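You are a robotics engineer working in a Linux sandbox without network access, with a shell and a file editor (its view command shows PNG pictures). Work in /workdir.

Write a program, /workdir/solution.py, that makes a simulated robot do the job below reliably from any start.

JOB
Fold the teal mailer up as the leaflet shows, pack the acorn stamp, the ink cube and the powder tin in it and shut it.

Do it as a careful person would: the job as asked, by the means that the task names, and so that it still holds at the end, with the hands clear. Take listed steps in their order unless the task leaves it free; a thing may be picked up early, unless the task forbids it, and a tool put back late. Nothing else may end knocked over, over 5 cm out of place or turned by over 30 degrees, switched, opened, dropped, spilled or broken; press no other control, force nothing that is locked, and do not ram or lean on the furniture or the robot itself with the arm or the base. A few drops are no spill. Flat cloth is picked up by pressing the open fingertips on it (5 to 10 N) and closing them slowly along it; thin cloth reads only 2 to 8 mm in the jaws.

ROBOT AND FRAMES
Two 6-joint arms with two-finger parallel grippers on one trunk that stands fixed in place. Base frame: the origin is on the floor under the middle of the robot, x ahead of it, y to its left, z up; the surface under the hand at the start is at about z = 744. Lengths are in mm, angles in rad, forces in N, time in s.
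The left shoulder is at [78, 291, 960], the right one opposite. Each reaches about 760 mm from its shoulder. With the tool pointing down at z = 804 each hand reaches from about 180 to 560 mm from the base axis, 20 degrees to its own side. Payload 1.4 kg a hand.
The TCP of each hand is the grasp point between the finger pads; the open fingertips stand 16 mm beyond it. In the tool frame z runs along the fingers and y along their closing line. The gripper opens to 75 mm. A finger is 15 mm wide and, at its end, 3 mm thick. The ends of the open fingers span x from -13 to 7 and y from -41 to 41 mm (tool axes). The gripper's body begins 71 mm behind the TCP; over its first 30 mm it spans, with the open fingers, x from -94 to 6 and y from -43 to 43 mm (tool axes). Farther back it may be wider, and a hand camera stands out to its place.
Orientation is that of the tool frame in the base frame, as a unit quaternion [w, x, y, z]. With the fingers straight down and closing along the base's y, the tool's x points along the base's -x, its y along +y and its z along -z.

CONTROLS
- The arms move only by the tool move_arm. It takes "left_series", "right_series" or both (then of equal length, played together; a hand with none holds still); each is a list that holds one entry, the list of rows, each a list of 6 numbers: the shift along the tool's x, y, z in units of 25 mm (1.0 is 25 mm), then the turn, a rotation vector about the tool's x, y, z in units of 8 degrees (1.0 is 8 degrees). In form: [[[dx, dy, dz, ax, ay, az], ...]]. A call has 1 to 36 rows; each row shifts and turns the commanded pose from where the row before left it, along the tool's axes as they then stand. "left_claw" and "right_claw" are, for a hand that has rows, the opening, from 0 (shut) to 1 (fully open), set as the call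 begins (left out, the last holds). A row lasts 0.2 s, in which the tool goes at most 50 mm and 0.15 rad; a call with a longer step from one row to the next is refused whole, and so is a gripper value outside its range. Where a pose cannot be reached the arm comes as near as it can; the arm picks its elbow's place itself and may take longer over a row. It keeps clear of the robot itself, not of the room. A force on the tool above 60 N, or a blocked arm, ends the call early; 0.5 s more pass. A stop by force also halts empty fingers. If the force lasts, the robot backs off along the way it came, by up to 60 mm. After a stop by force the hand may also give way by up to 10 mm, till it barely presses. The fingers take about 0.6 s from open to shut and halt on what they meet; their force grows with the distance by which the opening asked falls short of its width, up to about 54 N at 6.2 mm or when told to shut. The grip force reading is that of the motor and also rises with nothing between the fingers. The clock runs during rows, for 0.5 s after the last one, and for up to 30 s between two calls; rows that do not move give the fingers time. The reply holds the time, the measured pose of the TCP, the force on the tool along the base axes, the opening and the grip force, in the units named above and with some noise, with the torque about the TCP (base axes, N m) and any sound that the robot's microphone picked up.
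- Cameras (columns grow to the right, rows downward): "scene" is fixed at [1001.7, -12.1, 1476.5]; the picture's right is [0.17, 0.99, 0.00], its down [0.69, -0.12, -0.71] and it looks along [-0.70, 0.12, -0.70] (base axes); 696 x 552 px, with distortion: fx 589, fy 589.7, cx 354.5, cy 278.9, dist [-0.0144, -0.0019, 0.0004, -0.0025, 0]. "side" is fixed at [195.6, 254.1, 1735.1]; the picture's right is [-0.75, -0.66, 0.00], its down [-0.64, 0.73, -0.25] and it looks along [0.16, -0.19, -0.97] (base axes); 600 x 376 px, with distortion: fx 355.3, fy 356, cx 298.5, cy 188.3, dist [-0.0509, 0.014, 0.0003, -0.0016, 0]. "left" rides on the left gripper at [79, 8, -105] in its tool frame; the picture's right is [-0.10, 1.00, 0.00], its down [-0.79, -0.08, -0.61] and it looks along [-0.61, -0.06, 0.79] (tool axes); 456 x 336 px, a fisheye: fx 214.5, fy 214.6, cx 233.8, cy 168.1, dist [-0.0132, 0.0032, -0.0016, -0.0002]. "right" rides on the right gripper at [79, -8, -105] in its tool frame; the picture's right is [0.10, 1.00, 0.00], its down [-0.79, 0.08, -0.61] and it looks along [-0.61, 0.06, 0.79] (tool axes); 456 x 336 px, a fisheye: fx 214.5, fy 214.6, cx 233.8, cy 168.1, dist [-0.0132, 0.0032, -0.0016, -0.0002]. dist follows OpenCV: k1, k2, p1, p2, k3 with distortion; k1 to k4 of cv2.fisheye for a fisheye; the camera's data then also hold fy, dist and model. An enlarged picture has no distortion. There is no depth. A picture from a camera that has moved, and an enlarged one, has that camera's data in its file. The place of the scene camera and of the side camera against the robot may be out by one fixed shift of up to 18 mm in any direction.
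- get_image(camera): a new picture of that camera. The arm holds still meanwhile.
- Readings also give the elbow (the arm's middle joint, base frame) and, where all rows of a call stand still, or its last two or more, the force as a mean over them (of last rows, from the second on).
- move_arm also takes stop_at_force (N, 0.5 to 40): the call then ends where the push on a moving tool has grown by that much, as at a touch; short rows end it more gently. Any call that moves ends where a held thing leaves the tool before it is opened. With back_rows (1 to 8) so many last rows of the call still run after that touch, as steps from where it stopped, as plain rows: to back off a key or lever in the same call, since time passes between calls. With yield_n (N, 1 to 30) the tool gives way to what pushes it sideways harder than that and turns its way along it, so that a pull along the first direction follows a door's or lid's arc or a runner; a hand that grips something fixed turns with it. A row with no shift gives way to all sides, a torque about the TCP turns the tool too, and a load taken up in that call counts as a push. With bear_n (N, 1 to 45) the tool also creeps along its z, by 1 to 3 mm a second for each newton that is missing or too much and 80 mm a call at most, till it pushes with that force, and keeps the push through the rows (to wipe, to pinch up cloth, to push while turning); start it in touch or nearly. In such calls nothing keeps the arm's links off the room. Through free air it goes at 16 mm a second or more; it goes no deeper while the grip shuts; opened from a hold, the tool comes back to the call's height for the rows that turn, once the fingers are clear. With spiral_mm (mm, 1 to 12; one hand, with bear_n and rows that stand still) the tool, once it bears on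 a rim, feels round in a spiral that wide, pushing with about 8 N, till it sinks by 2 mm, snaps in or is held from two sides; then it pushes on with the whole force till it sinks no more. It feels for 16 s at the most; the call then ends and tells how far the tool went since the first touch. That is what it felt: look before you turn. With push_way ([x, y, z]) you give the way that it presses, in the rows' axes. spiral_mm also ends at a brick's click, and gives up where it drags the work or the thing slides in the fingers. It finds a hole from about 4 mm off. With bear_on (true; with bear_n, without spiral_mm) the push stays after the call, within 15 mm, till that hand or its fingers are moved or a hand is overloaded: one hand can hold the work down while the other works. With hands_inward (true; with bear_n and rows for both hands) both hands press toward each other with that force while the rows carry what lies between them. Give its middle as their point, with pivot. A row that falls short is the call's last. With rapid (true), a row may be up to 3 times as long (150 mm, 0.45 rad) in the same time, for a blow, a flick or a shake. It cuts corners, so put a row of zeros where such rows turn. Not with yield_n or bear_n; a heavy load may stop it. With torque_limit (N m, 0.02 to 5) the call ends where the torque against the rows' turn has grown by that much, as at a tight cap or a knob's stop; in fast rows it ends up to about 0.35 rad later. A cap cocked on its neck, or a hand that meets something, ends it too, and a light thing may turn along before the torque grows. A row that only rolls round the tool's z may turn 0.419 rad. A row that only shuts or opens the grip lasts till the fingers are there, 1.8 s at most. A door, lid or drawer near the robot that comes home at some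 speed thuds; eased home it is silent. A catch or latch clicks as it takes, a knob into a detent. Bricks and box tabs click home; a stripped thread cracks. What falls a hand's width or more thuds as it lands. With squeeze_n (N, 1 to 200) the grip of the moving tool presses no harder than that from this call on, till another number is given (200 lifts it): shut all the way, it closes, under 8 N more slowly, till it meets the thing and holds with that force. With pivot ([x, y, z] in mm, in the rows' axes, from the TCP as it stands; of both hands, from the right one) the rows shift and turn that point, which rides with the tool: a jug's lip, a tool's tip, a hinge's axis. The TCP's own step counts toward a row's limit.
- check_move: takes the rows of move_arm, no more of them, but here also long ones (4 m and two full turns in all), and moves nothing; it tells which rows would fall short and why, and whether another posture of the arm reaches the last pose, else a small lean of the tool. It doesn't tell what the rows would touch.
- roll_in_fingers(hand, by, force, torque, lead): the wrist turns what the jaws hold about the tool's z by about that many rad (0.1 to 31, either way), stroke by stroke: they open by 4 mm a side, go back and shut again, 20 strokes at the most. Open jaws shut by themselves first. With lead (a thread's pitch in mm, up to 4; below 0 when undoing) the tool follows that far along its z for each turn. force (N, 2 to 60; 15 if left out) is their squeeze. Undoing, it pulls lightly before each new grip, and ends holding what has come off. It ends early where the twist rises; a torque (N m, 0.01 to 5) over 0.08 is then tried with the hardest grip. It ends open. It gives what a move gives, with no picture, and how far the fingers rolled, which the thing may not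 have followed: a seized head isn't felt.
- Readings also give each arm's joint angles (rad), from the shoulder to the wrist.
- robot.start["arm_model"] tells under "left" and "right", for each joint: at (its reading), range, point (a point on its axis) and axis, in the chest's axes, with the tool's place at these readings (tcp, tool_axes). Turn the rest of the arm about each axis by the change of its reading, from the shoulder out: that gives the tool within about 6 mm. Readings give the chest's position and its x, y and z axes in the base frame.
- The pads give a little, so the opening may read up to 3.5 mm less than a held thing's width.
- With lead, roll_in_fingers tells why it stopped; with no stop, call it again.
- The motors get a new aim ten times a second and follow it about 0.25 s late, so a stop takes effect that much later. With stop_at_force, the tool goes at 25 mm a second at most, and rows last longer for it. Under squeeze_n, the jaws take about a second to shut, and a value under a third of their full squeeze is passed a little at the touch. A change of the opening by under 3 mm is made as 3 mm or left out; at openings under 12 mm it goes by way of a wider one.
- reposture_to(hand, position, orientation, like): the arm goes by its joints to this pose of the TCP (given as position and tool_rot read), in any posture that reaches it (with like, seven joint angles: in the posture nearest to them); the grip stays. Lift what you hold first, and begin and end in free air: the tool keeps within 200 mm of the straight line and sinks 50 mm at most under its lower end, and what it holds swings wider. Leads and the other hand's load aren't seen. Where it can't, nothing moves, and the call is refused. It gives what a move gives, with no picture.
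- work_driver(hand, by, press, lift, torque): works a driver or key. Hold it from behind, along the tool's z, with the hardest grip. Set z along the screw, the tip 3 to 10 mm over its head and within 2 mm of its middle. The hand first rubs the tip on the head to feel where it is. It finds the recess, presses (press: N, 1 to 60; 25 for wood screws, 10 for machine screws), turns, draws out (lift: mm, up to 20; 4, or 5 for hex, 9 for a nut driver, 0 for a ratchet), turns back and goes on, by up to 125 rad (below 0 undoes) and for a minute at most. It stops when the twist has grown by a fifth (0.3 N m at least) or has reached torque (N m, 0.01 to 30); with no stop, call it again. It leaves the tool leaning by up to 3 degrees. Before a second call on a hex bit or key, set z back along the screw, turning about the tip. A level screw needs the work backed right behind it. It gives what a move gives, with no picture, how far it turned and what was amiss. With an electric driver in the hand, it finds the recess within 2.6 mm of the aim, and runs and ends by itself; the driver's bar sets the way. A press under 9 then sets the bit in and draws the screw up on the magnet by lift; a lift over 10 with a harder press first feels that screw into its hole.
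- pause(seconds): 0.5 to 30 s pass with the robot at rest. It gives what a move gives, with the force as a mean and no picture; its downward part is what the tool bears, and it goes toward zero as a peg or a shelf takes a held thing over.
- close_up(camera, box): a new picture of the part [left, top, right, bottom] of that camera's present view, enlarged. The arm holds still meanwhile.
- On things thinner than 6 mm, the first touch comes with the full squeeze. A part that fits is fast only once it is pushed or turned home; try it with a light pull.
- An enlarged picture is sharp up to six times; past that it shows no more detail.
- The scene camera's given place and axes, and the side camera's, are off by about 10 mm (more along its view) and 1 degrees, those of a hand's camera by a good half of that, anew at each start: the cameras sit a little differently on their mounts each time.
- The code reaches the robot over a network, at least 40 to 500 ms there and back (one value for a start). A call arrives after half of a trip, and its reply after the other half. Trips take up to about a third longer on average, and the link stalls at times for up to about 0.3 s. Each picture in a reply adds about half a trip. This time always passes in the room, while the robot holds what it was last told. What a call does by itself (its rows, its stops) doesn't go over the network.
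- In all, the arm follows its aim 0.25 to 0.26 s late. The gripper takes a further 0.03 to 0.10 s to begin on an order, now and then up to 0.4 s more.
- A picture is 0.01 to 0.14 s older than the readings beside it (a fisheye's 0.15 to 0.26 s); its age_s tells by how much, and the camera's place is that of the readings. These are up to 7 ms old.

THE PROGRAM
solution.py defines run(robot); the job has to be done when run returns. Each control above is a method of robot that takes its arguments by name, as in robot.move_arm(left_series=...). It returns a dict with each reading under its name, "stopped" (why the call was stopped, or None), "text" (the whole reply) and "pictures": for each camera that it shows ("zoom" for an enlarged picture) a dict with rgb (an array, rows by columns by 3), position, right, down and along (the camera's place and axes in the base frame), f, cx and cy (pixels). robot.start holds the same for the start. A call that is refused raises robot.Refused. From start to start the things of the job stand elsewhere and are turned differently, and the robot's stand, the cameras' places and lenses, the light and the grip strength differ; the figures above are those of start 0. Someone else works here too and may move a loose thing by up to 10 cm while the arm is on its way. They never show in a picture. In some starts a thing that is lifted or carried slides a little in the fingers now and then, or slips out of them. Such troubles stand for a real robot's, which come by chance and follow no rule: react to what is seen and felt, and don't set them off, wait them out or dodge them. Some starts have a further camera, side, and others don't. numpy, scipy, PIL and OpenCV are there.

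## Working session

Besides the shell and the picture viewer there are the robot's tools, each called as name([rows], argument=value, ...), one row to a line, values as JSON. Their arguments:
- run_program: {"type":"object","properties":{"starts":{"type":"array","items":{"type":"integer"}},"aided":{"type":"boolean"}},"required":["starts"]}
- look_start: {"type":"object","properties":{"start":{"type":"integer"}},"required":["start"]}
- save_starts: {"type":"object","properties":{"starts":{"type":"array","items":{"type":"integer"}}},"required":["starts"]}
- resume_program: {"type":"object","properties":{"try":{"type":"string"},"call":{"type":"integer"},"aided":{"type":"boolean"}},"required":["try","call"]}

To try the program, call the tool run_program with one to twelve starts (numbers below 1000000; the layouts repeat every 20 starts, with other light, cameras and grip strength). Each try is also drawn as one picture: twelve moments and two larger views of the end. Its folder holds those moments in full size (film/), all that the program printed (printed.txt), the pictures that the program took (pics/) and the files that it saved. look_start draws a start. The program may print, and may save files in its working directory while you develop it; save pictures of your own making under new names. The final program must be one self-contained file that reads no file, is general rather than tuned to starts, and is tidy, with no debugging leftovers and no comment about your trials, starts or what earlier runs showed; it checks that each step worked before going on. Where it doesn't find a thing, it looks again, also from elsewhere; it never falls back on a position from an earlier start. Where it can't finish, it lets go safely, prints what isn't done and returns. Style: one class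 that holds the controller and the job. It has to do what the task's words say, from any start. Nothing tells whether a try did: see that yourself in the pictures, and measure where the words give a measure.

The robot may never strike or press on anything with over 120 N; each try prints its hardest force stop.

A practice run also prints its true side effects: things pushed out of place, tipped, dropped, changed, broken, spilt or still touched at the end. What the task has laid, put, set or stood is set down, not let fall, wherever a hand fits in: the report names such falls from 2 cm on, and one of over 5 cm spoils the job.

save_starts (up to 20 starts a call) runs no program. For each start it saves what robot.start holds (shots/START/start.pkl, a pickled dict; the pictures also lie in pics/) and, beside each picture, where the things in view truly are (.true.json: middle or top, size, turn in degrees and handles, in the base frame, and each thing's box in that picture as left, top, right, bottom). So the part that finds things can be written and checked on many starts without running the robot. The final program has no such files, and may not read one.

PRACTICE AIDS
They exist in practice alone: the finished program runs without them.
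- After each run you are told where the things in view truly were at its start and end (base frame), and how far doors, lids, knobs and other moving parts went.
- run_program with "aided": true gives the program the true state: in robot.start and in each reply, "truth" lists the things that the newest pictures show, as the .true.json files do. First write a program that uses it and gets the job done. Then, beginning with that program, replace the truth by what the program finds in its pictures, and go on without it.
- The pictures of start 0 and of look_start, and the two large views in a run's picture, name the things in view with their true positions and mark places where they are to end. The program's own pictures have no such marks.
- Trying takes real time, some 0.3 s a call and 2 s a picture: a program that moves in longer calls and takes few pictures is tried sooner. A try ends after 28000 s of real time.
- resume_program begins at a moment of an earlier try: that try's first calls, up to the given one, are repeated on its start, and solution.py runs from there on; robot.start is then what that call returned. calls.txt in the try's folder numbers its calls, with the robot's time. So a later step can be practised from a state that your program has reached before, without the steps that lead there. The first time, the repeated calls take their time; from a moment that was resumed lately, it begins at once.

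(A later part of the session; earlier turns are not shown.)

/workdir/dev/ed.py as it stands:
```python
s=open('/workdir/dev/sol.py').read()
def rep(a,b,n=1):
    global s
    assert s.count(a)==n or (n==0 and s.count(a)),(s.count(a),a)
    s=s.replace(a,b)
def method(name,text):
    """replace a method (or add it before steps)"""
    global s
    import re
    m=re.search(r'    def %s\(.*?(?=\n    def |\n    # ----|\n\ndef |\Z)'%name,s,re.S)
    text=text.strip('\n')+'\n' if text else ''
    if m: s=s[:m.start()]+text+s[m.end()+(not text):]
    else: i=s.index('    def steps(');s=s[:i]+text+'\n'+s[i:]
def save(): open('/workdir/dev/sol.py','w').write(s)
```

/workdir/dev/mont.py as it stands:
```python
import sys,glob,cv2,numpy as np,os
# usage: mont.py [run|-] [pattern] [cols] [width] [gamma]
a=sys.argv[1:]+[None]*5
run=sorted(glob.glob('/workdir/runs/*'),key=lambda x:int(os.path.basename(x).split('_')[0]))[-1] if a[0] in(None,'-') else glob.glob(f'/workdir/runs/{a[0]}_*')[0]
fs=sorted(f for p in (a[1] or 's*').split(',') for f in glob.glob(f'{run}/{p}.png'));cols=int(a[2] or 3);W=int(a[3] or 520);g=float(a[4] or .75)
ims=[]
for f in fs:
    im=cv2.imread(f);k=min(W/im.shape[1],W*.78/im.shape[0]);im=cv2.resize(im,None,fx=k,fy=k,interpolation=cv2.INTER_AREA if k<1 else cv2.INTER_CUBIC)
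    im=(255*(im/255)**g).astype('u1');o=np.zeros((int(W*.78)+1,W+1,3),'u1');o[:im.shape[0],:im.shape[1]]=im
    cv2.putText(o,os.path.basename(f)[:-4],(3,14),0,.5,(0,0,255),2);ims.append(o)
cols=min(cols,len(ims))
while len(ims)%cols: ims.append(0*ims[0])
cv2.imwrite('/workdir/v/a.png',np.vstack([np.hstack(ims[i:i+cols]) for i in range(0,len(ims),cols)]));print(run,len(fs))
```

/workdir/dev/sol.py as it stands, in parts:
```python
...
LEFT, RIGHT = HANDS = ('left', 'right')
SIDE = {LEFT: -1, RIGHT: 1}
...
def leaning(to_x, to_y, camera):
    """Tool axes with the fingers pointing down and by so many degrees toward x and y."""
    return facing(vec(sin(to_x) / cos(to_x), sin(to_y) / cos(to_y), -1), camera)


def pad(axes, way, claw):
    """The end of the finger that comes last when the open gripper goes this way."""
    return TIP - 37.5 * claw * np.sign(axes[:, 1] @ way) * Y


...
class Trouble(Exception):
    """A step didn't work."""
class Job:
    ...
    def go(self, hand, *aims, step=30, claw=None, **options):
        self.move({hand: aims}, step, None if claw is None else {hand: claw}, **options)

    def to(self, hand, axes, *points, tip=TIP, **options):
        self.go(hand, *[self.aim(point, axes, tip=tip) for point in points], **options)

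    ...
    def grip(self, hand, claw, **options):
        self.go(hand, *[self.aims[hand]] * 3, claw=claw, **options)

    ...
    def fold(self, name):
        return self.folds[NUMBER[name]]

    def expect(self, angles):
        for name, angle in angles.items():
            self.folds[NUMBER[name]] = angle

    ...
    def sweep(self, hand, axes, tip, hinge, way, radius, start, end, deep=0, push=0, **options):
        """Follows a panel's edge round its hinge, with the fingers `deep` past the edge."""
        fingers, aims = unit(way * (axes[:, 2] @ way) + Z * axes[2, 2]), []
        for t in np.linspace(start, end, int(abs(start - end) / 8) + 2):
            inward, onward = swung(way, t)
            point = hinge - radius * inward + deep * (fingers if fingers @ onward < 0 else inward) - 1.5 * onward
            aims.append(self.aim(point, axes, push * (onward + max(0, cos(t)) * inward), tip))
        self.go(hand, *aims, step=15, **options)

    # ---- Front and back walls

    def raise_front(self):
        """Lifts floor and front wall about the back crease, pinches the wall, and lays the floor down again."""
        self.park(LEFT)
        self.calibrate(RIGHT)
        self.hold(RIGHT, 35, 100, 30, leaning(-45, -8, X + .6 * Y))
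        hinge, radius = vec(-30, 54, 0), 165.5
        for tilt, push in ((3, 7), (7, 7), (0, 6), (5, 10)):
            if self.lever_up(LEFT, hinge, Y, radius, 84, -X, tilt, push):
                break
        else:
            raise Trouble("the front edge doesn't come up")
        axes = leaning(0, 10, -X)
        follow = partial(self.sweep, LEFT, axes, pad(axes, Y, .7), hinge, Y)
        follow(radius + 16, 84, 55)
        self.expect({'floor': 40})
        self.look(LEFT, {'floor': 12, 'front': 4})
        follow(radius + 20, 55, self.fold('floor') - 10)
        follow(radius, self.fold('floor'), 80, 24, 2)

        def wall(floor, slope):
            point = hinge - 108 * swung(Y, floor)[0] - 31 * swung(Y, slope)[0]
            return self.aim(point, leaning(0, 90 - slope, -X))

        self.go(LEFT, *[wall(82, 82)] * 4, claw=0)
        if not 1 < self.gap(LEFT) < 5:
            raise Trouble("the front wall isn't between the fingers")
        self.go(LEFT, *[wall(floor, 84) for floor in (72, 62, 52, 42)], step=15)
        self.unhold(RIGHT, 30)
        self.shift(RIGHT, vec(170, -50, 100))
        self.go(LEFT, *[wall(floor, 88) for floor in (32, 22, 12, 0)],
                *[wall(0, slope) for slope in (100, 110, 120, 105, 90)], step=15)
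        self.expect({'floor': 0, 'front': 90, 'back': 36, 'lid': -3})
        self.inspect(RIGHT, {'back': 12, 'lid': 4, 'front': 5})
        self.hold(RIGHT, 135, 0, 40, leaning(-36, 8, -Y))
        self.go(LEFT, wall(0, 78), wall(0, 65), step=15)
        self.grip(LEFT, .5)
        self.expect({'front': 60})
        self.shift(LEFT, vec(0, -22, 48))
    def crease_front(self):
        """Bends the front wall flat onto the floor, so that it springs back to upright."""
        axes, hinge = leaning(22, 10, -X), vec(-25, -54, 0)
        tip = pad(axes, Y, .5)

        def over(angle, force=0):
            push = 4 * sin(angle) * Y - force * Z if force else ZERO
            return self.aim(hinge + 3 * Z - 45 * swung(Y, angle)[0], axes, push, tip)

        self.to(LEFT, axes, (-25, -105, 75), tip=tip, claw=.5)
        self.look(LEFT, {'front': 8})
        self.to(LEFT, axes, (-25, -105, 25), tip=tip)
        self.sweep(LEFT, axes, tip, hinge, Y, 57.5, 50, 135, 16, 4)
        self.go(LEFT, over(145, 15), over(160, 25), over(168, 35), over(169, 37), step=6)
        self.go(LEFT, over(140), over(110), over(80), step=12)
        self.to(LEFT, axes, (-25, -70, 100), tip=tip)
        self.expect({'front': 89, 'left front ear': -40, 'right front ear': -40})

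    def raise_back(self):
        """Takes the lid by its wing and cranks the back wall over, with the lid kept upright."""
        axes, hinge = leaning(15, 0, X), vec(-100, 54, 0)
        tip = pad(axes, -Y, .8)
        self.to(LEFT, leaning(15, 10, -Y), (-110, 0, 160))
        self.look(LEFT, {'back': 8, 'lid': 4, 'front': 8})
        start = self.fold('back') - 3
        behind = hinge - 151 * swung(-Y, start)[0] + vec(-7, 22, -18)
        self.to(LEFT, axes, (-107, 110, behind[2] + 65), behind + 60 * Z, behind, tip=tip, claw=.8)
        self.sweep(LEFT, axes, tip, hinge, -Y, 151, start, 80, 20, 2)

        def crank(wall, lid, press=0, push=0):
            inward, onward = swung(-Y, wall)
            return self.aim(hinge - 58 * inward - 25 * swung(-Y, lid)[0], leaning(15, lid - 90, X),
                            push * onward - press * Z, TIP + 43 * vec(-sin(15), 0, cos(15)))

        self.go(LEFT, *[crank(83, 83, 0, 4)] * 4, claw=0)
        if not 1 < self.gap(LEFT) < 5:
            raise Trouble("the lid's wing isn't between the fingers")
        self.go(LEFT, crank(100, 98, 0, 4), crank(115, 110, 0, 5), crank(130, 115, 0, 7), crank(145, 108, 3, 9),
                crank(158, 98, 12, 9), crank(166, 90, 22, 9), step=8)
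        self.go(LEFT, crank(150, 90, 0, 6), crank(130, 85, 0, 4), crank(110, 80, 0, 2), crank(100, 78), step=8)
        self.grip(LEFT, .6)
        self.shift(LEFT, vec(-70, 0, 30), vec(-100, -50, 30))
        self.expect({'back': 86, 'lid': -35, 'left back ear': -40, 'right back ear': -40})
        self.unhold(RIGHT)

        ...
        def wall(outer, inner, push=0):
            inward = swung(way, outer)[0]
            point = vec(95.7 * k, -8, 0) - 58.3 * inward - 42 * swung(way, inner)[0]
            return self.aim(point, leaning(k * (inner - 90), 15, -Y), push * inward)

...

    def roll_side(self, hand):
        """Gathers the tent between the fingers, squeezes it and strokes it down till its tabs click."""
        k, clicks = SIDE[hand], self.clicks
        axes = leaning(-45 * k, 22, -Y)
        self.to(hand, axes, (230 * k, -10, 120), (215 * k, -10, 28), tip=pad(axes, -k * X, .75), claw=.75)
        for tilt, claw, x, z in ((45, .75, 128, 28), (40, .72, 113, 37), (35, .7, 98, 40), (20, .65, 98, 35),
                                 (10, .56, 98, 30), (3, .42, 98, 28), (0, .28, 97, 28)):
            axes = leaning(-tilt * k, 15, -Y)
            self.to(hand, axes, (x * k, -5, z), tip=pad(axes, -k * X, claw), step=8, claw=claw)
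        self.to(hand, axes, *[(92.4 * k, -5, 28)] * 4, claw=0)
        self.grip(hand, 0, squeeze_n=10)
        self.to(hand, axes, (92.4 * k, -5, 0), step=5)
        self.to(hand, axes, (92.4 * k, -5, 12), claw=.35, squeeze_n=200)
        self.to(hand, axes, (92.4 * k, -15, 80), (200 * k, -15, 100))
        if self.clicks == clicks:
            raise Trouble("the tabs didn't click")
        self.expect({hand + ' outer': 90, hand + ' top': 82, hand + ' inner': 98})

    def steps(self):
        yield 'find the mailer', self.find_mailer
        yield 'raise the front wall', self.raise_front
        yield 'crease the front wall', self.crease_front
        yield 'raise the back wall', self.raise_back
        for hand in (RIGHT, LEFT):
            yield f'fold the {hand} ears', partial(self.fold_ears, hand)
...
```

run_program(starts=[34,54], aided=true)

```text
start 34: the program ran to its end; ended at 117 s after 65 calls; force stops 1, the hardest at 63 N; side effects: so mailer front is still touched; so mailer right side is still touched; picture: runs/054_start34/film.png
truly, at the start (base frame, mm): teal mailer middle [374.0, 121.0, 737.0], turned -84.0 degrees; acorn stamp middle [485.0, -214.0, 753.0], turned 34.0 degrees; teal mailer inside top [378.0, 121.0, 738.0], turned -84.0 degrees; ink cube middle [522.0, -275.0, 751.0], turned 20.0 degrees; powder tin middle [549.0, -341.0, 752.0], turned 38.0 degrees; teal mailer right front ear middle [305.0, -3.0, 737.0], turned to -0.0 degrees (shut 90.0, open 0.0); teal mailer front wall middle [292.0, 112.0, 737.0], turned to 0.0 degrees (shut 90.0, open 0.0); teal mailer right outer wall middle [387.0, -3.0, 737.0], turned to -0.0 degrees (shut 90.0, open 0.0); teal mailer right wall top middle [390.0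, -36.0, 737.0], turned to 0.0 degrees (shut 90.0, open 0.0); teal mailer right inner wall middle [394.0, -67.0, 737.0], turned to 0.0 degrees (shut 90.0, open 0.0); teal mailer left front ear middle [280.0, 228.0, 737.0], turned to -0.0 degrees (shut 90.0, open 0.0); teal mailer right back ear middle [467.0, 14.0, 737.0], turned to 0.0 degrees (shut 90.0, open 0.0); teal mailer back wall middle [457.0, 130.0, 737.0], turned to -0.0 degrees (shut 90.0, open 0.0); teal mailer left outer wall middle [361.0, 245.0, 737.0], turned to -0.0 degrees (shut 90.0, open 0.0); teal mailer left wall top middle [357.0, 277.0, 737.0], turned to 0.0 degrees (shut 90.0, open 0.0); teal mailer left back ear middle [443.0, 245.0, 737.0], turned to 0.0 degrees (shut 90.0, open 0.0)
truly, at the end (base frame, mm): teal mailer middle [378.0, 125.0, 737.0], turned -86.0 degrees; acorn stamp middle [485.0, -214.0, 753.0], turned 34.0 degrees; teal mailer inside top [382.0, 125.0, 738.0], turned -86.0 degrees; ink cube middle [522.0, -275.0, 751.0], turned 20.0 degrees; powder tin middle [549.0, -341.0, 752.0], turned 38.0 degrees; teal mailer right outer wall middle [387.0, 0.0, 737.0], turned to -0.0 degrees (shut 90.0, open 0.0); teal mailer right wall top middle [389.0, -32.0, 737.0], turned to 0.7 degrees (shut 90.0, open 0.0); teal mailer right front ear middle [351.0, 8.0, 758.0], turned to -15.3 degrees (shut 90.0, open 0.0); teal mailer front wall middle [347.0, 123.0, 753.0], turned to 144.8 degrees (shut 90.0, open 0.0); teal mailer right inner wall middle [392.0, -63.0, 737.0], turned to -0.0 degrees (shut 90.0, open 0.0); teal mailer right back ear middle [463.0, 15.0, 752.0], turned to 0.2 degrees (shut 90.0, open 0.0); teal mailer left front ear middle [334.0, 237.0, 758.0], turned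 to -14.9 degrees (shut 90.0, open 0.0); teal mailer back wall middle [456.0, 131.0, 753.0], turned to 33.1 degrees (shut 90.0, open 0.0); teal mailer left outer wall middle [368.0, 250.0, 737.0], turned to 0.1 degrees (shut 90.0, open 0.0); teal mailer left back ear middle [446.0, 247.0, 752.0], turned to 0.1 degrees (shut 90.0, open 0.0); teal mailer left wall top middle [366.0, 282.0, 737.0], turned to 0.0 degrees (shut 90.0, open 0.0)
truly, parts that move: teal mailer right front ear turns from 90 (shut) to 0 (open) degrees: -0 at the start, -15.3 to -0 on the way, -15.3 at the end; teal mailer front wall turns from 90 (shut) to 0 (open) degrees: 0 at the start, 0 to 144.8 on the way, 144.8 at the end; teal mailer right outer wall turns from 90 (shut) to 0 (open) degrees: -0 at the start, -0.1 to 1.2 on the way, -0 at the end; teal mailer right wall top turns from 90 (shut) to 0 (open) degrees: 0 at the start, 0 to 0.7 on the way, 0.7 at the end; teal mailer right inner wall turns from 90 (shut) to 0 (open) degrees: 0 at the start, 0 to 0 on the way, -0 at the end; teal mailer left front ear turns from 90 (shut) to 0 (open) degrees: -0 at the start, -14.9 to -0 on the way, -14.9 at the end; teal mailer right back ear turns from 90 (shut) to 0 (open) degrees: 0 at the start, 0 to 0.2 on the way, 0.2 at the end; teal mailer back wall turns from 90 (shut) to 0 (open) degrees: -0 at the start, -0 to 71.5 on the way, 33.1 at the end
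 713#64 L -19 -18 23 e 6 -8 12 F -3 -3 27 g37 | rfe=-14 fw=144 lfe=-13 X=378 Y=125
FAILED 2 crease the front wall stopped in row 13 (left hand): the force on the tool passed its limit at 63 N (the readings are from after the stop); the commanded pose is now the measured one

start 54: the program ran to its end; ended at 107 s after 65 calls; force stops 1, the hardest at 61 N; side effects: so mailer front is still touched; so mailer right side is still touched; picture: runs/054_start54/film.png
truly, at the start (base frame, mm): teal mailer middle [374.0, 121.0, 737.0], turned -84.0 degrees; acorn stamp middle [485.0, -214.0, 753.0], turned 34.0 degrees; teal mailer inside top [378.0, 121.0, 738.0], turned -84.0 degrees; ink cube middle [522.0, -275.0, 751.0], turned 20.0 degrees; powder tin middle [549.0, -341.0, 752.0], turned 38.0 degrees; teal mailer front wall middle [292.0, 112.0, 737.0], turned to 0.0 degrees (shut 90.0, open 0.0); teal mailer right front ear middle [305.0, -3.0, 737.0], turned to -0.0 degrees (shut 90.0, open 0.0); teal mailer right outer wall middle [387.0, -3.0, 737.0], turned to -0.0 degrees (shut 90.0, open 0.0); teal mailer right wall top middle [390.0, -36.0, 737.0], turned to 0.0 degrees (shut 90.0, open 0.0); teal mailer back wall middle [457.0, 130.0, 737.0], turned to -0.0 degrees (shut 90.0, open 0.0); teal mailer right back ear middle [467.0, 14.0, 737.0], turned to 0.0 degrees (shut 90.0, open 0.0); teal mailer right inner wall middle [394.0, -67.0, 737.0], turned to 0.0 degrees (shut 90.0, open 0.0); teal mailer left front ear middle [280.0, 228.0, 737.0], turned to -0.0 degrees (shut 90.0, open 0.0); teal mailer left outer wall middle [361.0, 245.0, 737.0], turned to -0.0 degrees (shut 90.0, open 0.0); teal mailer left wall top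 middle [357.0, 277.0, 737.0], turned to 0.0 degrees (shut 90.0, open 0.0); teal mailer left back ear middle [443.0, 245.0, 737.0], turned to 0.0 degrees (shut 90.0, open 0.0)
truly, at the end (base frame, mm): teal mailer middle [375.0, 123.0, 737.0], turned -84.0 degrees; acorn stamp middle [485.0, -214.0, 753.0], turned 34.0 degrees; teal mailer inside top [379.0, 123.0, 738.0], turned -84.0 degrees; ink cube middle [522.0, -275.0, 751.0], turned 20.0 degrees; powder tin middle [549.0, -341.0, 752.0], turned 38.0 degrees; teal mailer right outer wall middle [387.0, -2.0, 737.0], turned to -0.0 degrees (shut 90.0, open 0.0); teal mailer right wall top middle [391.0, -34.0, 737.0], turned to 0.6 degrees (shut 90.0, open 0.0); teal mailer right front ear middle [350.0, 7.0, 761.0], turned to -28.5 degrees (shut 90.0, open 0.0); teal mailer front wall middle [346.0, 120.0, 752.0], turned to 149.2 degrees (shut 90.0, open 0.0); teal mailer right inner wall middle [394.0, -65.0, 737.0], turned to -0.0 degrees (shut 90.0, open 0.0); teal mailer right back ear middle [463.0, 15.0, 752.0], turned to 0.2 degrees (shut 90.0, open 0.0); teal mailer left front ear middle [328.0, 232.0, 761.0], turned to -28.5 degrees (shut 90.0, open 0.0); teal mailer back wall middle [453.0, 131.0, 753.0], turned to 32.9 degrees (shut 90.0, open 0.0); teal mailer left outer wall middle [363.0, 247.0, 737.0], turned to 0.0 degrees (shut 90.0, open 0.0); teal mailer left back ear middle [440.0, 246.0, 752.0], turned to 0.1 degrees (shut 90.0, open 0.0); teal mailer left wall top middle [359.0, 279.0, 737.0], turned to 0.0 degrees (shut 90.0, open 0.0)
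truly, parts that move: teal mailer front wall turns from 90 (shut) to 0 (open) degrees: 0 at the start, 0 to 149.2 on the way, 149.2 at the end; teal mailer right front ear turns from 90 (shut) to 0 (open) degrees: -0 at the start, -28.5 to -0 on the way, -28.5 at the end; teal mailer right outer wall turns from 90 (shut) to 0 (open) degrees: -0 at the start, -0.1 to 1.2 on the way, -0 at the end; teal mailer right wall top turns from 90 (shut) to 0 (open) degrees: 0 at the start, 0 to 0.6 on the way, 0.6 at the end; teal mailer back wall turns from 90 (shut) to 0 (open) degrees: -0 at the start, -0 to 72.5 on the way, 32.9 at the end; teal mailer right back ear turns from 90 (shut) to 0 (open) degrees: 0 at the start, 0 to 0.2 on the way, 0.2 at the end; teal mailer right inner wall turns from 90 (shut) to 0 (open) degrees: 0 at the start, 0 to 0 on the way, -0 at the end; teal mailer left front ear turns from 90 (shut) to 0 (open) degrees: -0 at the start, -28.5 to -0 on the way, -28.5 at the end
 713#64 L -23 -25 20 e 2 -15 9 F -4 -3 26 g37 | fw=149 rfe=-28 lfe=-28
FAILED 2 crease the front wall stopped in row 13 (left hand): the force on the tool passed its limit at 61 N (the readings are from after the stop); the commanded pose is now the measured one
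```

```bash
cd /workdir && for s in 34 54; do sed -n '/look11 /,$p' runs/054_start$s/out.txt | cut -c1-120; done;  grep -A9 "== front2" runs/043*/printed.txt | cut -c1-130 | head -12; python dev/mont.py 054 's01[3-9]*,c*' 3 520 .8
```

```text
 599 look11 R 0.96  d 0 0 0 0 tip 0 -1 0
 665#29 R 34 100 90 e -1 0 0 F 2 -5 1 g0 | 
 665 look12 R 0.94  d 2 -1 -1 0 tip -2 -2 0
 665#31 R 35 100 19 e 0 0 1 F 0 0 2 g0 | 
 665#32 R 45 90 -11 e 10 -10 -17 F -1 -2 29 g0 | 
 635#33 L -29 -124 43 e 1 -1 -1 F -2 -2 1 g53 | 
 636 look13 L 0.89  d -1 0 0 0 tip 0 1 0
 637#35 L -29 -123 7 e 1 -1 0 F 1 -1 1 g53 | 
 638#36 L -30 -107 0 e 0 5 1 F -2 -7 4 g54 | 
 643#37 L -33 -101 45 e -3 4 0 F -4 -7 -1 g54 | fw=5 bw=13 X=377 Y=123 Z=750 tilt=13
 643#38 L -34 21 158 e -4 -15 -6 F -5 -12 -5 g54 | fw=21 bw=70 X=413 Y=127 Z=789 tilt=71
 647#39 L -35 15 173 e 0 -3 0 F 2 4 -1 g53 | fw=6 bw=29 X=383 Y=124 Z=764 tilt=29
 674#40 L -31 -52 147 e -1 0 -1 F 1 2 1 g53 | 
 676 look14 L 0.94  d -2 6 -1 -1 tip 7 0 -1 f=30(29) f=0(6)
 677#42 L -29 -121 62 e 1 0 0 F 0 0 2 g53 | bw=27 Z=762 tilt=27
 678#43 L -31 18 137 e -1 -10 -2 F -3 -9 -3 g53 | fw=12 bw=71 X=413 Y=127 Z=788 tilt=72
 684#44 L -32 20 136 e -2 -15 -2 F 0 -1 5 g2 | fw=14 yaw=-86
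 687#45 L -30 -28 104 e 0 2 0 F 0 1 4 g2 | fw=42 bw=41 X=390 Y=125 Z=773 tilt=42
 688#46 R 38 103 7 e -1 0 -1 F 3 -6 2 g0 | 
 688#47 R 39 102 35 e 0 -1 -3 F -2 4 -1 g0 | 
 689#48 R 209 53 136 e 0 0 -2 F -1 4 -1 g0 | 
 690#49 L -31 -55 31 e -1 -1 0 F 2 1 2 g2 | fw=90 bw=33 X=371 Y=127 Z=737 tilt=0
 693#50 R 130 -20 150 e 0 0 0 F -1 2 0 g0 | 
 693 look15 R 0.89  d -2 3 0 0 tip 4 3 0 b=35(33) l=-2(1) f=90(90)
 694#52 R 136 0 92 e 1 0 2 F 0 2 0 g0 | 
 694 look16 R 0.92  d 0 0 0 0 tip 0 0 0
 694#54 R 136 0 17 e 1 0 2 F 0 0 2 g0 | 
 694#55 R 147 -8 -11 e 12 -8 -15 F -1 2 39 g0 | 
 695#56 L -24 -65 27 e 6 3 -1 F 4 4 -2 g2 | fw=65 Z=739
 696#57 L -30 -67 27 e 0 0 -1 F 0 0 -2 g37 | fw=57 Z=737
 698#58 L -30 -90 74 e 0 -1 -3 F -1 -1 -2 g37 | 
   fw=57 bw=33 X=371 Y=128 Z=737 yaw=-85
== 2 crease the front wall, from call 59
 709#60 L -25 -105 74 e 0 0 -1 F -1 -1 1 g37 | 
 710 look17 L 0.95  d 1 0 0 0 tip 0 0 0 f=57(57)
 711#62 L -26 -106 26 e -1 -1 1 F 1 0 1 g37 | 
 712#63 L -23 -25 31 e 2 1 1 F -1 -4 5 g37 | fw=131 X=374
  STOP 64 stopped in row 13 (left hand): the force on the tool passed its limit 
 713#64 L -19 -18 23 e 6 -8 12 F -3 -3 27 g37 | rfe=-14 fw=144 lfe=-13 X=378 Y=125
FAILED 2 crease the front wall stopped in row 13 (left hand): the force on the tool passed its limit at 63 N (the readin
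 599 look11 R 0.95  d 1 0 0 0 tip 0 -2 0
 665#29 R 35 100 90 e 0 0 0 F 3 -6 0 g0 | 
 665 look12 R 0.95  d 2 -1 0 -1 tip -2 -2 0
 665#31 R 35 100 20 e 0 0 1 F 3 -5 1 g0 | 
 665#32 R 44 92 -11 e 9 -8 -18 F 1 -3 29 g0 | 
 635#33 L -31 -123 45 e -1 -1 1 F -2 -1 1 g53 | 
 636 look13 L 0.91  d -2 1 0 0 tip 0 2 0
 637#35 L -31 -123 8 e -1 -1 1 F -1 0 2 g53 | 
 638#36 L -31 -108 0 e -1 3 1 F 0 -7 4 g54 | 
 643#37 L -31 -102 44 e -1 3 0 F 0 -6 0 g54 | fw=5 bw=14 X=376 Z=750 tilt=14
 643#38 L -24 47 159 e 6 10 -5 F -1 -3 -2 g53 | fw=0 bw=26 X=379 Z=761 tilt=27
 647#39 L -25 46 178 e -1 -1 1 F -1 -3 -2 g53 | 
 674#40 L -31 -53 148 e -1 -1 0 F 2 2 0 g53 | 
 676 look14 L 0.95  d 1 0 0 0 tip -1 -1 0 f=27(27) f=-2(0)
 677#42 L -30 -125 54 e 0 -1 1 F 0 0 1 g53 | 
 678#43 L -30 19 137 e 0 -9 -2 F -2 -7 -2 g53 | fw=10 bw=72 X=411 Y=125 Z=789 tilt=72
 684#44 L -31 23 137 e -1 -12 -1 F 3 -1 2 g3 | fw=12 X=413
 687#45 L -32 -29 105 e -2 0 2 F 0 0 3 g3 | fw=41 bw=41 X=389 Z=773 tilt=42
 688#46 R 35 101 8 e -1 0 2 F 2 -7 1 g0 | 
 688#47 R 35 100 35 e -1 0 -1 F -1 3 -2 g0 | 
 689#48 R 207 51 135 e 1 0 -1 F -1 3 -1 g0 | 
 690#49 L -31 -54 34 e -1 0 3 F 1 2 8 g3 | fw=90 bw=33 X=375 Y=123 Z=737 tilt=0
 693#50 R 130 -20 151 e 0 0 1 F -1 4 0 g0 | 
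 693 look15 R 0.86  d 1 3 0 -1 tip 3 1 0 b=34(33) l=-2(1) f=93(90)
 694#52 R 134 -1 91 e -1 -1 1 F 0 0 2 g0 | 
 694 look16 R 0.95  d 0 0 0 0 tip 0 0 0
 694#54 R 135 0 17 e 0 0 1 F 1 1 2 g0 | 
 694#55 R 145 -8 -11 e 10 -8 -14 F -1 -1 40 g0 | 
 695#56 L -29 -68 31 e 1 -1 3 F 4 -6 12 g3 | fw=64
 696#57 L -32 -68 29 e -2 -1 0 F 1 0 0 g38 | fw=56
 698#58 L -30 -90 76 e 0 -1 0 F -1 1 -1 g38 | 
   fw=56 bw=33 X=375 Y=123 Z=737 yaw=-84
== 2 crease the front wall, from call 59
 709#60 L -26 -106 75 e -1 -1 0 F 2 1 0 g38 | 
 710 look17 L 0.93  d -2 0 0 0 tip -1 2 0 f=57(56)
 711#62 L -26 -106 26 e -1 -1 1 F -1 1 2 g38 | 
 712#63 L -24 -28 31 e 1 -2 1 F -1 -5 5 g38 | fw=131
  STOP 64 stopped in row 13 (left hand): the force on the tool passed its limit 
 713#64 L -23 -25 20 e 2 -15 9 F -4 -3 26 g37 | fw=149 rfe=-28 lfe=-28
FAILED 2 crease the front wall stopped in row 13 (left hand): the force on the tool passed its limit at 61 N (the readin
== front2 from call 30
  135 -24 -28 30 F 1 -4 3 |  fw=131 
  (145, 15) -25 -26 26 F 2 -2 12 |  fw=139 rfe=-5 lfe=-5 
  (160, 25) -28 -28 15 F 1 -3 30 |  fw=149 rfe=-27 lfe=-27 
  (168, 35) -29 -27 6 F 1 -2 37 |  fw=163 rfe=-76 lfe=-76 
  (172, 45) -30 -28 3 F 1 0 56 |  fw=165 rfe=-79 lfe=-79 
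  done -26 -71 99 F 0 0 -1 |  fw=91 rfe=-40 lfe=-40 
 fw=91 rfe=-40 bw=23 rwt=2 lfe=-40 X=379 Y=124 Z=737 yaw=-83 
== back from call 41
  80 -101 83 128 F 0 5 1 |  bw=19 llw=4 l=9 
/workdir/runs/054_start54 6
```

View /workdir/v/a.png

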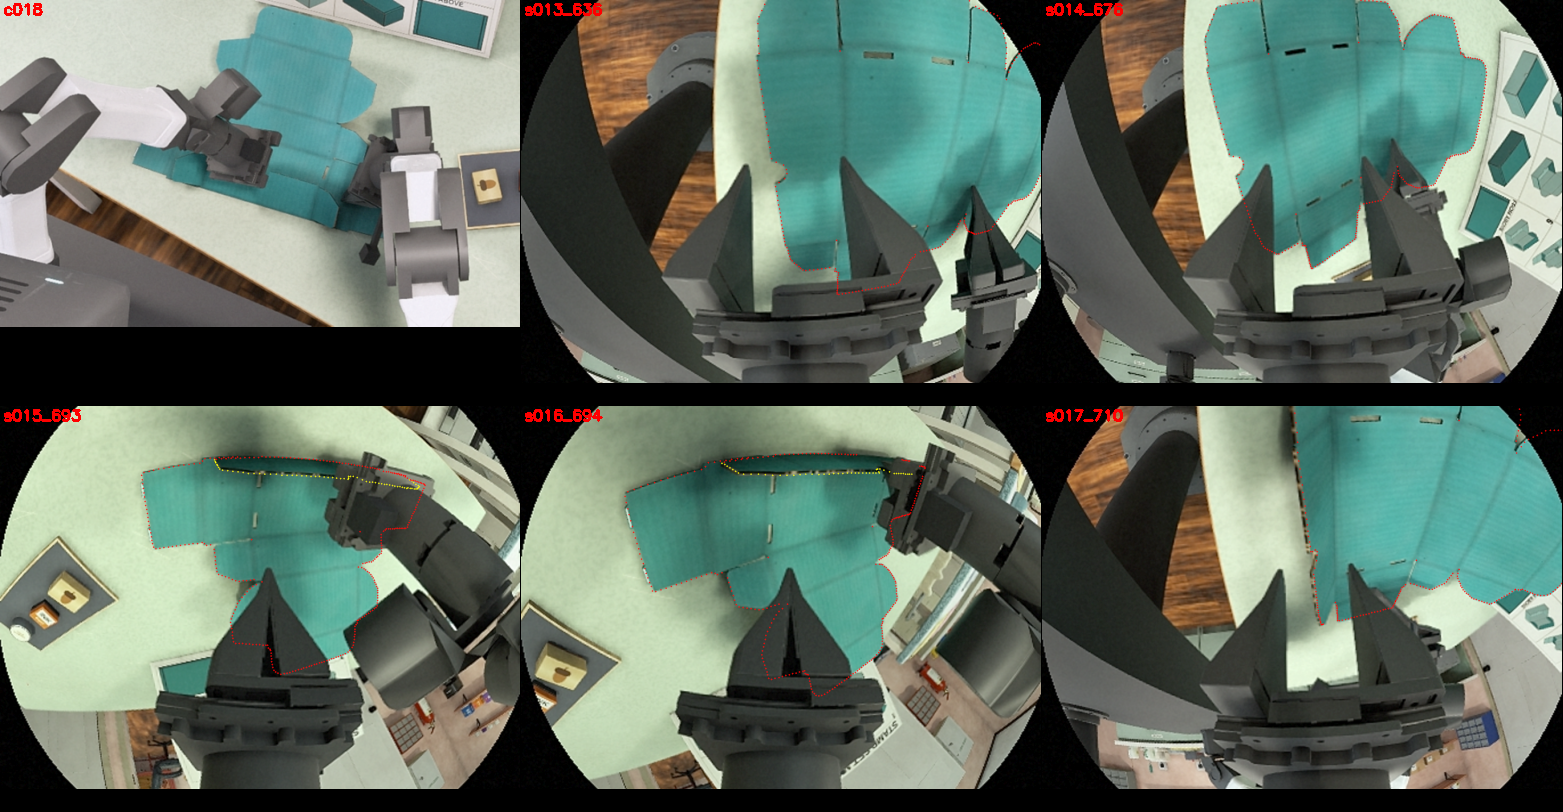

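```bash
cd /workdir/dev && python - <<'E'
from ed import *
rep("radius, 84, -X, tilt, push)","radius, 66, -X, tilt, push)")
rep("follow(radius + 16, 84, 55)","follow(radius + 16, 66, 55)")
rep("self.fold('floor'), 80, 24, 2)","self.fold('floor'), 70, 24, 2)")
rep("[wall(82, 82)] * 4","[wall(68, 76)] * 4")
rep("(72, 62, 52, 42)","(60, 50, 38)")
rep("(32, 22, 12, 0)","(28, 18, 9, 0)")
rep("hinge + 3 * Z - 45 * swung","hinge + 3 * Z - 51 * swung")
rep("self.sweep(LEFT, axes, tip, hinge, Y, 57.5, 50, 135, 16, 4)\n        self.go(LEFT, over(145, 15), over(160, 25), over(168, 35), over(169, 37), step=6)",
"self.sweep(LEFT, axes, tip, hinge, Y, 57.5, 50, 115, 13, 4)\n        self.go(LEFT, over(122, 2), over(134, 4), step=6)\n        self.bear_down(LEFT, [over(angle, force) for angle, force in np.linspace((140, 10), (168, 36), 9)])")
rep('''crank(130, 115, 0, 7), crank(145, 108, 3, 9),
                crank(158, 98, 12, 9), crank(166, 90, 22, 9), step=8)''','''crank(130, 115, 0, 7), step=8)
        self.bear_down(LEFT, [crank(*values, 9) for values in np.linspace((140, 111, 2), (167, 90, 24), 8)])''')
rep('''    # ---- Front and back walls
''','''    def bear_down(self, hand, aims):
        """Presses on from aim to aim, each time waiting till the card has given way."""
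        for aim in aims:
            for _ in range(6):
                self.go(hand, aim, aim, step=5)
                if np.linalg.norm(self.readings[hand + '_force']) < 42:
                    break
            else:
                return

    # ---- Front and back walls
''')
save()
E
./s -t 3 | grep -E '!|GIVE|FAIL|OK|rror|^   f'; grep -n "call" ../runs/054_start34/out.txt
```

```text
   fw=59 bw=27 rwt=2 X=381 Y=119 Z=737 yaw=-85
   fw=91 bw=26 lfe=-48 rfe=-48 rwt=2 X=387 Y=121 Z=737 yaw=-87
   fw=89 bw=87 l=-38 lfe=-47 lbe=-48 rfe=-47 rbe=-48 X=377 Y=121 Z=737 yaw=-83
OK to 3 call 64 clock 116.6
1:== 0 find the mailer, from call 0
16:== 1 raise the front wall, from call 16
59:== 2 crease the front wall, from call 59
```

resume_program(try="054_start34", call=59, aided=true)

```text
start 34: the program ran to its end; ended at 371 s after 140 calls; force stops 0; side effects: so mailer is still touched; picture: runs/055_start34/film.png
truly, at the start (base frame, mm): teal mailer middle [374.0, 121.0, 737.0], turned -84.0 degrees; acorn stamp middle [485.0, -214.0, 753.0], turned 34.0 degrees; teal mailer inside top [378.0, 121.0, 738.0], turned -84.0 degrees; ink cube middle [522.0, -275.0, 751.0], turned 20.0 degrees; powder tin middle [549.0, -341.0, 752.0], turned 38.0 degrees; teal mailer right front ear middle [305.0, -3.0, 737.0], turned to -0.0 degrees (shut 90.0, open 0.0); teal mailer front wall middle [292.0, 112.0, 737.0], turned to 0.0 degrees (shut 90.0, open 0.0); teal mailer right outer wall middle [387.0, -3.0, 737.0], turned to -0.0 degrees (shut 90.0, open 0.0); teal mailer right wall top middle [390.0, -36.0, 737.0], turned to 0.0 degrees (shut 90.0, open 0.0); teal mailer right inner wall middle [394.0, -67.0, 737.0], turned to 0.0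 degrees (shut 90.0, open 0.0); teal mailer left front ear middle [280.0, 228.0, 737.0], turned to -0.0 degrees (shut 90.0, open 0.0); teal mailer right back ear middle [467.0, 14.0, 737.0], turned to 0.0 degrees (shut 90.0, open 0.0); teal mailer back wall middle [457.0, 130.0, 737.0], turned to -0.0 degrees (shut 90.0, open 0.0); teal mailer left outer wall middle [361.0, 245.0, 737.0], turned to -0.0 degrees (shut 90.0, open 0.0); teal mailer left wall top middle [357.0, 277.0, 737.0], turned to 0.0 degrees (shut 90.0, open 0.0); teal mailer left back ear middle [443.0, 245.0, 737.0], turned to 0.0 degrees (shut 90.0, open 0.0)
truly, at the end (base frame, mm): teal mailer middle [367.0, 128.0, 737.0], turned -82.0 degrees; acorn stamp middle [485.0, -214.0, 753.0], turned 34.0 degrees; teal mailer inside top [371.0, 129.0, 738.0], turned -82.0 degrees; ink cube middle [522.0, -275.0, 751.0], turned 20.0 degrees; powder tin middle [549.0, -341.0, 752.0], turned 38.0 degrees; teal mailer front wall middle [314.0, 121.0, 766.0], turned to 91.1 degrees (shut 90.0, open 0.0); teal mailer right front ear middle [350.0, 32.0, 764.0], turned to 87.4 degrees (shut 90.0, open 0.0); teal mailer right back ear middle [412.0, 39.0, 766.0], turned to 84.4 degrees (shut 90.0, open 0.0); teal mailer back wall middle [423.0, 136.0, 766.0], turned to 86.3 degrees (shut 90.0, open 0.0); teal mailer right outer wall middle [384.0, 4.0, 737.0], turned to 0.1 degrees (shut 90.0, open 0.0); teal mailer left wall top middle [350.0, 258.0, 785.0], turned to 70.2 degrees (shut 90.0, open 0.0); teal mailer left inner wall middle [354.0, 229.0, 795.0], turned to 43.0 degrees (shut 90.0, open 0.0); teal mailer right wall top middle [388.0, -28.0, 737.0], turned to 0.7 degrees (shut 90.0, open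 0.0); teal mailer left outer wall middle [352.0, 242.0, 759.0], turned to 50.6 degrees (shut 90.0, open 0.0); teal mailer lid middle [453.0, 140.0, 838.0], turned to -29.8 degrees (shut 90.0, open 0.0); teal mailer left front ear middle [326.0, 216.0, 764.0], turned to 88.9 degrees (shut 90.0, open 0.0)
truly, parts that move: teal mailer right front ear turns from 90 (shut) to 0 (open) degrees: -0 at the start, -57 to 169.9 on the way, 87.4 at the end; teal mailer front wall turns from 90 (shut) to 0 (open) degrees: 0 at the start, 0 to 159.1 on the way, 91.1 at the end; teal mailer right outer wall turns from 90 (shut) to 0 (open) degrees: -0 at the start, -0.1 to 1.2 on the way, 0.1 at the end; teal mailer right wall top turns from 90 (shut) to 0 (open) degrees: 0 at the start, 0 to 0.7 on the way, 0.7 at the end; teal mailer right inner wall turns from 90 (shut) to 0 (open) degrees: 0 at the start, 0 to 0 on the way, -0 at the end; teal mailer left front ear turns from 90 (shut) to 0 (open) degrees: -0 at the start, -57 to 171.9 on the way, 88.9 at the end; teal mailer right back ear turns from 90 (shut) to 0 (open) degrees: 0 at the start, -53.6 to 164.1 on the way, 84.4 at the end; teal mailer back wall turns from 90 (shut) to 0 (open) degrees: -0 at the start, -0 to 92.5 on the way, 86.3 at the end
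 867#198 L -199 -14 101 e 1 1 1 F 0 2 -1 g26 | low=51 lwt=70 liw=43
FAILED 9 roll the left side the tabs didn't click
```

```bash
cd /workdir && cat > dev/o <<'E'
#!/bin/bash
# o RUN FROMSTAGE [TOSTAGE]: only lines with changes/looks
sed -n "/^== $2 /,/^== ${3:-99} /p" /workdir/runs/$1*/out.txt | grep -v '| *$' | sed 's/ e [-0-9 ]* F/ F/' | cut -c1-${W:-130}
E
chmod +x dev/o; dev/o 055 2
```

```text
== 2 crease the front wall, from call 59
 720 look17 L 0.95  d 0 0 0 0 tip 0 0 0 f=57(57)
 722#63 L -23 -37 41 F 1 -5 2 g38 | fw=110
 723#64 L -25 -22 38 F 0 -4 4 g37 | fw=122 X=377 yaw=-87
 663#65 L -25 -17 34 F 2 -2 6 g37 | fw=132
 663#66 L -26 -17 31 F 1 -4 8 g37 | rfe=-2 fw=136
 663#67 L -26 -15 28 F 2 -2 15 g37 | rfe=-5 fw=139 lfe=-4
 663#68 L -26 -15 26 F -1 -2 23 g37 | rfe=-8 fw=142 lfe=-8
 663#69 L -28 -17 21 F 1 -2 26 g37 | rfe=-12 fw=144 lfe=-12
 663#70 L -29 -18 19 F 0 -3 30 g37 | rfe=-18 fw=146 lfe=-18
 663#71 L -29 -18 16 F -2 -4 39 g37 | rfe=-24 fw=148 lfe=-24
 663#72 L -29 -17 13 F -2 -4 45 g37 | rfe=-30 fw=152 lfe=-30
 663#73 L -29 -17 13 F -2 -3 42 g37 | rfe=-36 lfe=-36
 663#74 L -29 -16 12 F -1 -2 39 g37 | rfe=-43 fw=154 lfe=-43
 663#75 L -29 -16 9 F -1 -4 42 g37 | rfe=-57 fw=159 lfe=-57
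 725#76 L -25 -64 52 F 1 2 -1 g37 | rfe=-31 fw=93 lfe=-31
   rfe=-31 fw=92 lfe=-31 bw=33 X=377 Y=128 Z=737 yaw=-87
== 3 raise the back wall, from call 78
 734 look18 L 0.91  d 3 -1 0 -2 tip -1 -6 0 b=35(33) l=-2(1) f=96(92)
 737#81 L -107 203 63 F -1 1 2 g60 | bw=30
 738#82 L -100 78 125 F -1 4 1 g60 | l=6 llw=3
 745#83 L -101 58 84 F -1 2 4 g2 | bw=85 l=-1 llw=0
 748#84 L -100 0 62 F -6 3 5 g2 | l=-10 llw=-2 X=370 yaw=-85
 663#85 L -101 -8 55 F 0 2 8 g2 | l=-23
 663#86 L -103 -11 52 F 2 2 14 g2 | rbe=-4 lbe=-3 l=-29
 663#87 L -104 -14 48 F 1 1 18 g2 | rbe=-7 lbe=-6 l=-34
 663#88 L -104 -15 46 F 1 -2 29 g2 | rbe=-11 lbe=-11 l=-39
 663#89 L -104 -16 44 F 0 -3 34 g2 | rbe=-17 lbe=-17 l=-45
 663#90 L -103 -17 43 F -2 -3 41 g2 | rbe=-24 lbe=-24 l=-51
 663#91 L -104 -17 40 F -3 -3 45 g2 | rbe=-31 lbe=-31 l=-58
 663#92 L -103 -17 39 F -2 0 41 g2 | rbe=-38 lbe=-38 l=-60
 663#93 L -104 -16 35 F -2 -1 41 g2 | rbe=-54 lbe=-54 l=-68
 750#94 L -101 37 85 F -4 -4 2 g2 | rbe=-30 lbe=-30 l=-27
 751#95 L -100 48 82 F 1 -1 0 g45 | bw=90
 752#96 L -199 0 111 F -1 4 -1 g45 | bw=88
   rfe=-31 fw=92 lfe=-31 rbe=-30 bw=88 lbe=-30 l=-28 X=370 Y=128 Z=737 yaw=-85
== 4 fold the right ears, from call 99
 761 look19 R 0.88  d 0 1 0 2 tip 0 -4 0 f=95(92) b=89(88) l=-27(-28)
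 763 look20 L 0.67  d 0 0 0 0 tip 1 0 0
 775 look21 R 0.77  d 0 0 0 0 tip 1 0 0
 777#110 R 101 17 29 F 0 3 -3 g0 | rbe=79
 778#111 R 176 60 79 F -1 5 -2 g0 | rbe=38
 783 look22 R 0.74  d -2 0 0 0 tip 0 2 0 rbe=35(38)
 785#115 R 56 47 28 F -1 0 1 g0 | rbe=164 bw=78
 786#116 R 112 22 25 F 1 -4 1 g0 | rbe=85
 783 look23 R 0.42 BAD d 0 0 0 0 tip 0 0 0 rfe=-40(-31)
 785#121 R 58 -49 23 F -1 3 -2 g0 | rfe=170 fw=82
 786#122 R 111 -22 27 F -3 3 -2 g0 | rfe=88
   rfe=88 fw=81 lfe=-31 rbe=84 bw=78 lbe=-30 l=-28 X=370 Y=129 Z=737 yaw=-84
== 5 fold the left ears, from call 124
 761 look24 L 0.86  d -5 1 0 1 tip 1 6 0 f=94(81) b=78(78) l=-28(-28)
 763 look25 R 0.69  d 3 0 0 -1 tip -1 -4 0
 775 look26 L 0.74  d 0 -1 0 0 tip 0 1 -3
 777#137 L -101 17 29 F -3 2 -1 g0 GIVE 0 5 | lbe=85
 778#138 L -174 60 79 F -1 3 -1 g0 | lbe=41
 783 look27 L 0.68  d 0 1 0 0 tip 1 -1 0 lbe=40(41)
 785#142 L -55 49 27 F -1 1 -2 g0 | bw=73 lbe=160
 786#143 L -113 20 23 F 1 -2 0 g0 | lbe=82
 783 look28 L 0.43 BAD d 0 0 0 0 tip 0 0 0 lfe=-40(-31)
 785#148 L -57 -48 23 F -1 3 0 g0 | lfe=172
 786#149 L -111 -23 26 F -1 2 0 g0 | fw=79 lfe=89
   rfe=88 fw=79 lfe=89 rbe=84 bw=73 lbe=82 l=-29 X=370 Y=129 Z=737 yaw=-84
== 6 square the walls, from call 151
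 794#153 L -75 -56 42 F 0 -4 2 g0 | fw=92
 798 look29 L 0.36 BAD d 0 0 0 0 tip 0 0 0
 800#158 L -78 57 29 F -2 7 -1 g0 | bw=92 X=368
 801#159 L -191 61 80 F 0 -1 0 g0 | bw=89
   rfe=88 fw=92 lfe=89 rbe=84 bw=89 lbe=82 l=-30 X=368 Y=129 Z=737 yaw=-83
== 7 raise the left side, from call 160
 636 look30 L 0.53  d -3 -1 0 1 tip -1 9 0
 643#166 L -212 -7 17 F -8 0 0 g53 | low=2 lwt=6 liw=6
 643#167 L -188 -8 51 F -5 0 3 g53 | low=0 lwt=21 liw=38
 647#168 L -196 -10 62 F 1 -2 0 g53 | lwt=5 liw=14
 821#170 L -177 -6 35 F -3 0 -1 g45 | low=9 lwt=18 liw=32
 828#171 L -173 -9 40 F -1 3 0 g2 | low=13 liw=34 X=366
 831#172 L -137 -8 43 F -9 1 2 g2 | low=10 lwt=79 liw=24
 832#173 L -90 -7 94 F -2 -4 -6 g2 | bw=85 low=85 lwt=18 lbe=89 liw=9 X=368
 833#174 L -137 -8 79 F 2 6 -3 g2 | low=49 lwt=28 lbe=82 liw=12
 834#175 L -139 -8 79 F 1 2 -1 g37 | low=40
   rfe=87 fw=92 lfe=89 rbe=84 bw=85 low=40 lwt=29 lbe=82 liw=12 l=-30 X=367 Y=128 Z=737 yaw=-82
== 8 crease the left side, from call 177
 845#179 L -126 -13 14 F -3 1 4 g0 | lfe=98 bw=90 low=2 lwt=136 lbe=97 liw=24
 846#180 L -160 -8 75 F 0 0 -2 g0 | lfe=89 bw=88 low=28 lwt=70 lbe=82 liw=16
 850#182 L -98 -9 45 F -9 1 3 g0 | bw=85 low=90 lwt=64 lbe=90
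 851#183 L -136 -8 23 F 0 -1 2 g0 | low=44 lbe=82
   rfe=87 fw=92 lfe=89 rbe=84 bw=85 low=44 lwt=64 lbe=82 liw=16 l=-30 X=367 Y=128 Z=737 yaw=-82
== 9 roll the left side, from call 185
 862#187 L -128 -4 29 F -1 0 0 g56 | low=64 lwt=78 lbe=85
 862#188 L -114 -5 36 F 0 -3 1 g54 | low=66 lwt=80
 862#189 L -101 -5 39 F -2 1 -3 g54 | low=82 lwt=71 lbe=88
 862#190 L -99 -5 35 F 0 -1 -1 g49 | low=85 lwt=87 liw=21
 862#191 L -97 -4 31 F -1 -3 3 g42 | low=88 lwt=92 liw=33
 862#192 L -95 -4 30 F -1 -2 3 g32 | low=90 lwt=99 lbe=90 liw=41
 862#193 L -95 -4 29 F -1 0 3 g20 | liw=60
 863#194 L -87 -4 30 F -2 1 8 g16 | lwt=84 liw=80
 864#195 L -87 -4 30 F -2 -1 4 g17 | lwt=86
 866#197 L -86 -3 13 F 2 0 -1 g26 | lwt=91 liw=72
 867#198 L -199 -14 101 F 0 2 -1 g26 | low=51 lwt=70 liw=43
FAILED 9 roll the left side the tabs didn't click
```

```bash
cd /workdir/dev
python - <<'E'
from ed import *
method('roll_side','''
    def roll_side(self, hand):
        """Gathers the tent between the fingers, squeezes its foot and strokes it down till its tabs click."""
        k, clicks = SIDE[hand], self.clicks
        axes = leaning(-45 * k, 22, -Y)
        self.to(hand, axes, (230 * k, -10, 120), (215 * k, -10, 28), tip=pad(axes, -k * X, .75), claw=.75)
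        for tilt, claw, x, z in ((45, .75, 128, 28), (40, .72, 113, 37), (35, .7, 98, 40), (20, .65, 98, 35),
                                 (10, .56, 98, 30), (3, .42, 98, 28), (0, .34, 98, 22), (0, .38, 98, 14)):
            axes = leaning(-tilt * k, 15, -Y)
            self.to(hand, axes, (x * k, -5, z), tip=pad(axes, -k * X, claw), step=8, claw=claw)
        for z in (15, 30, 15, 30):
            self.to(hand, axes, (92.4 * k, -5, z))
            self.grip(hand, 0)
            self.grip(hand, 0, squeeze_n=10)
            self.go(hand, self.aim((92.4 * k, -5, 5), axes, -22 * Z), step=5)
            self.to(hand, axes, (92.4 * k, -5, 8), claw=.18, squeeze_n=200)
            if self.clicks > clicks:
                break
        self.to(hand, axes, (92.4 * k, -5, 12), claw=.35)
        self.to(hand, axes, (92.4 * k, -15, 80), (200 * k, -15, 100))
        if self.clicks == clicks:
            raise Trouble("the tabs didn't click")
        self.expect({hand + ' outer': 90, hand + ' top': 82, hand + ' inner': 98})
''')
rep('''            self.to(hand, axes, (92.4 * k, -5, z))
            self.grip(hand, 0)
''','''            if self.claw[hand] < .3:
                self.to(hand, axes, (92.4 * k, -5, z))
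            self.to(hand, axes, *[(92.4 * k, -5, z)] * 3, claw=0)
''')
save()
E
```

```text
(no output)
```

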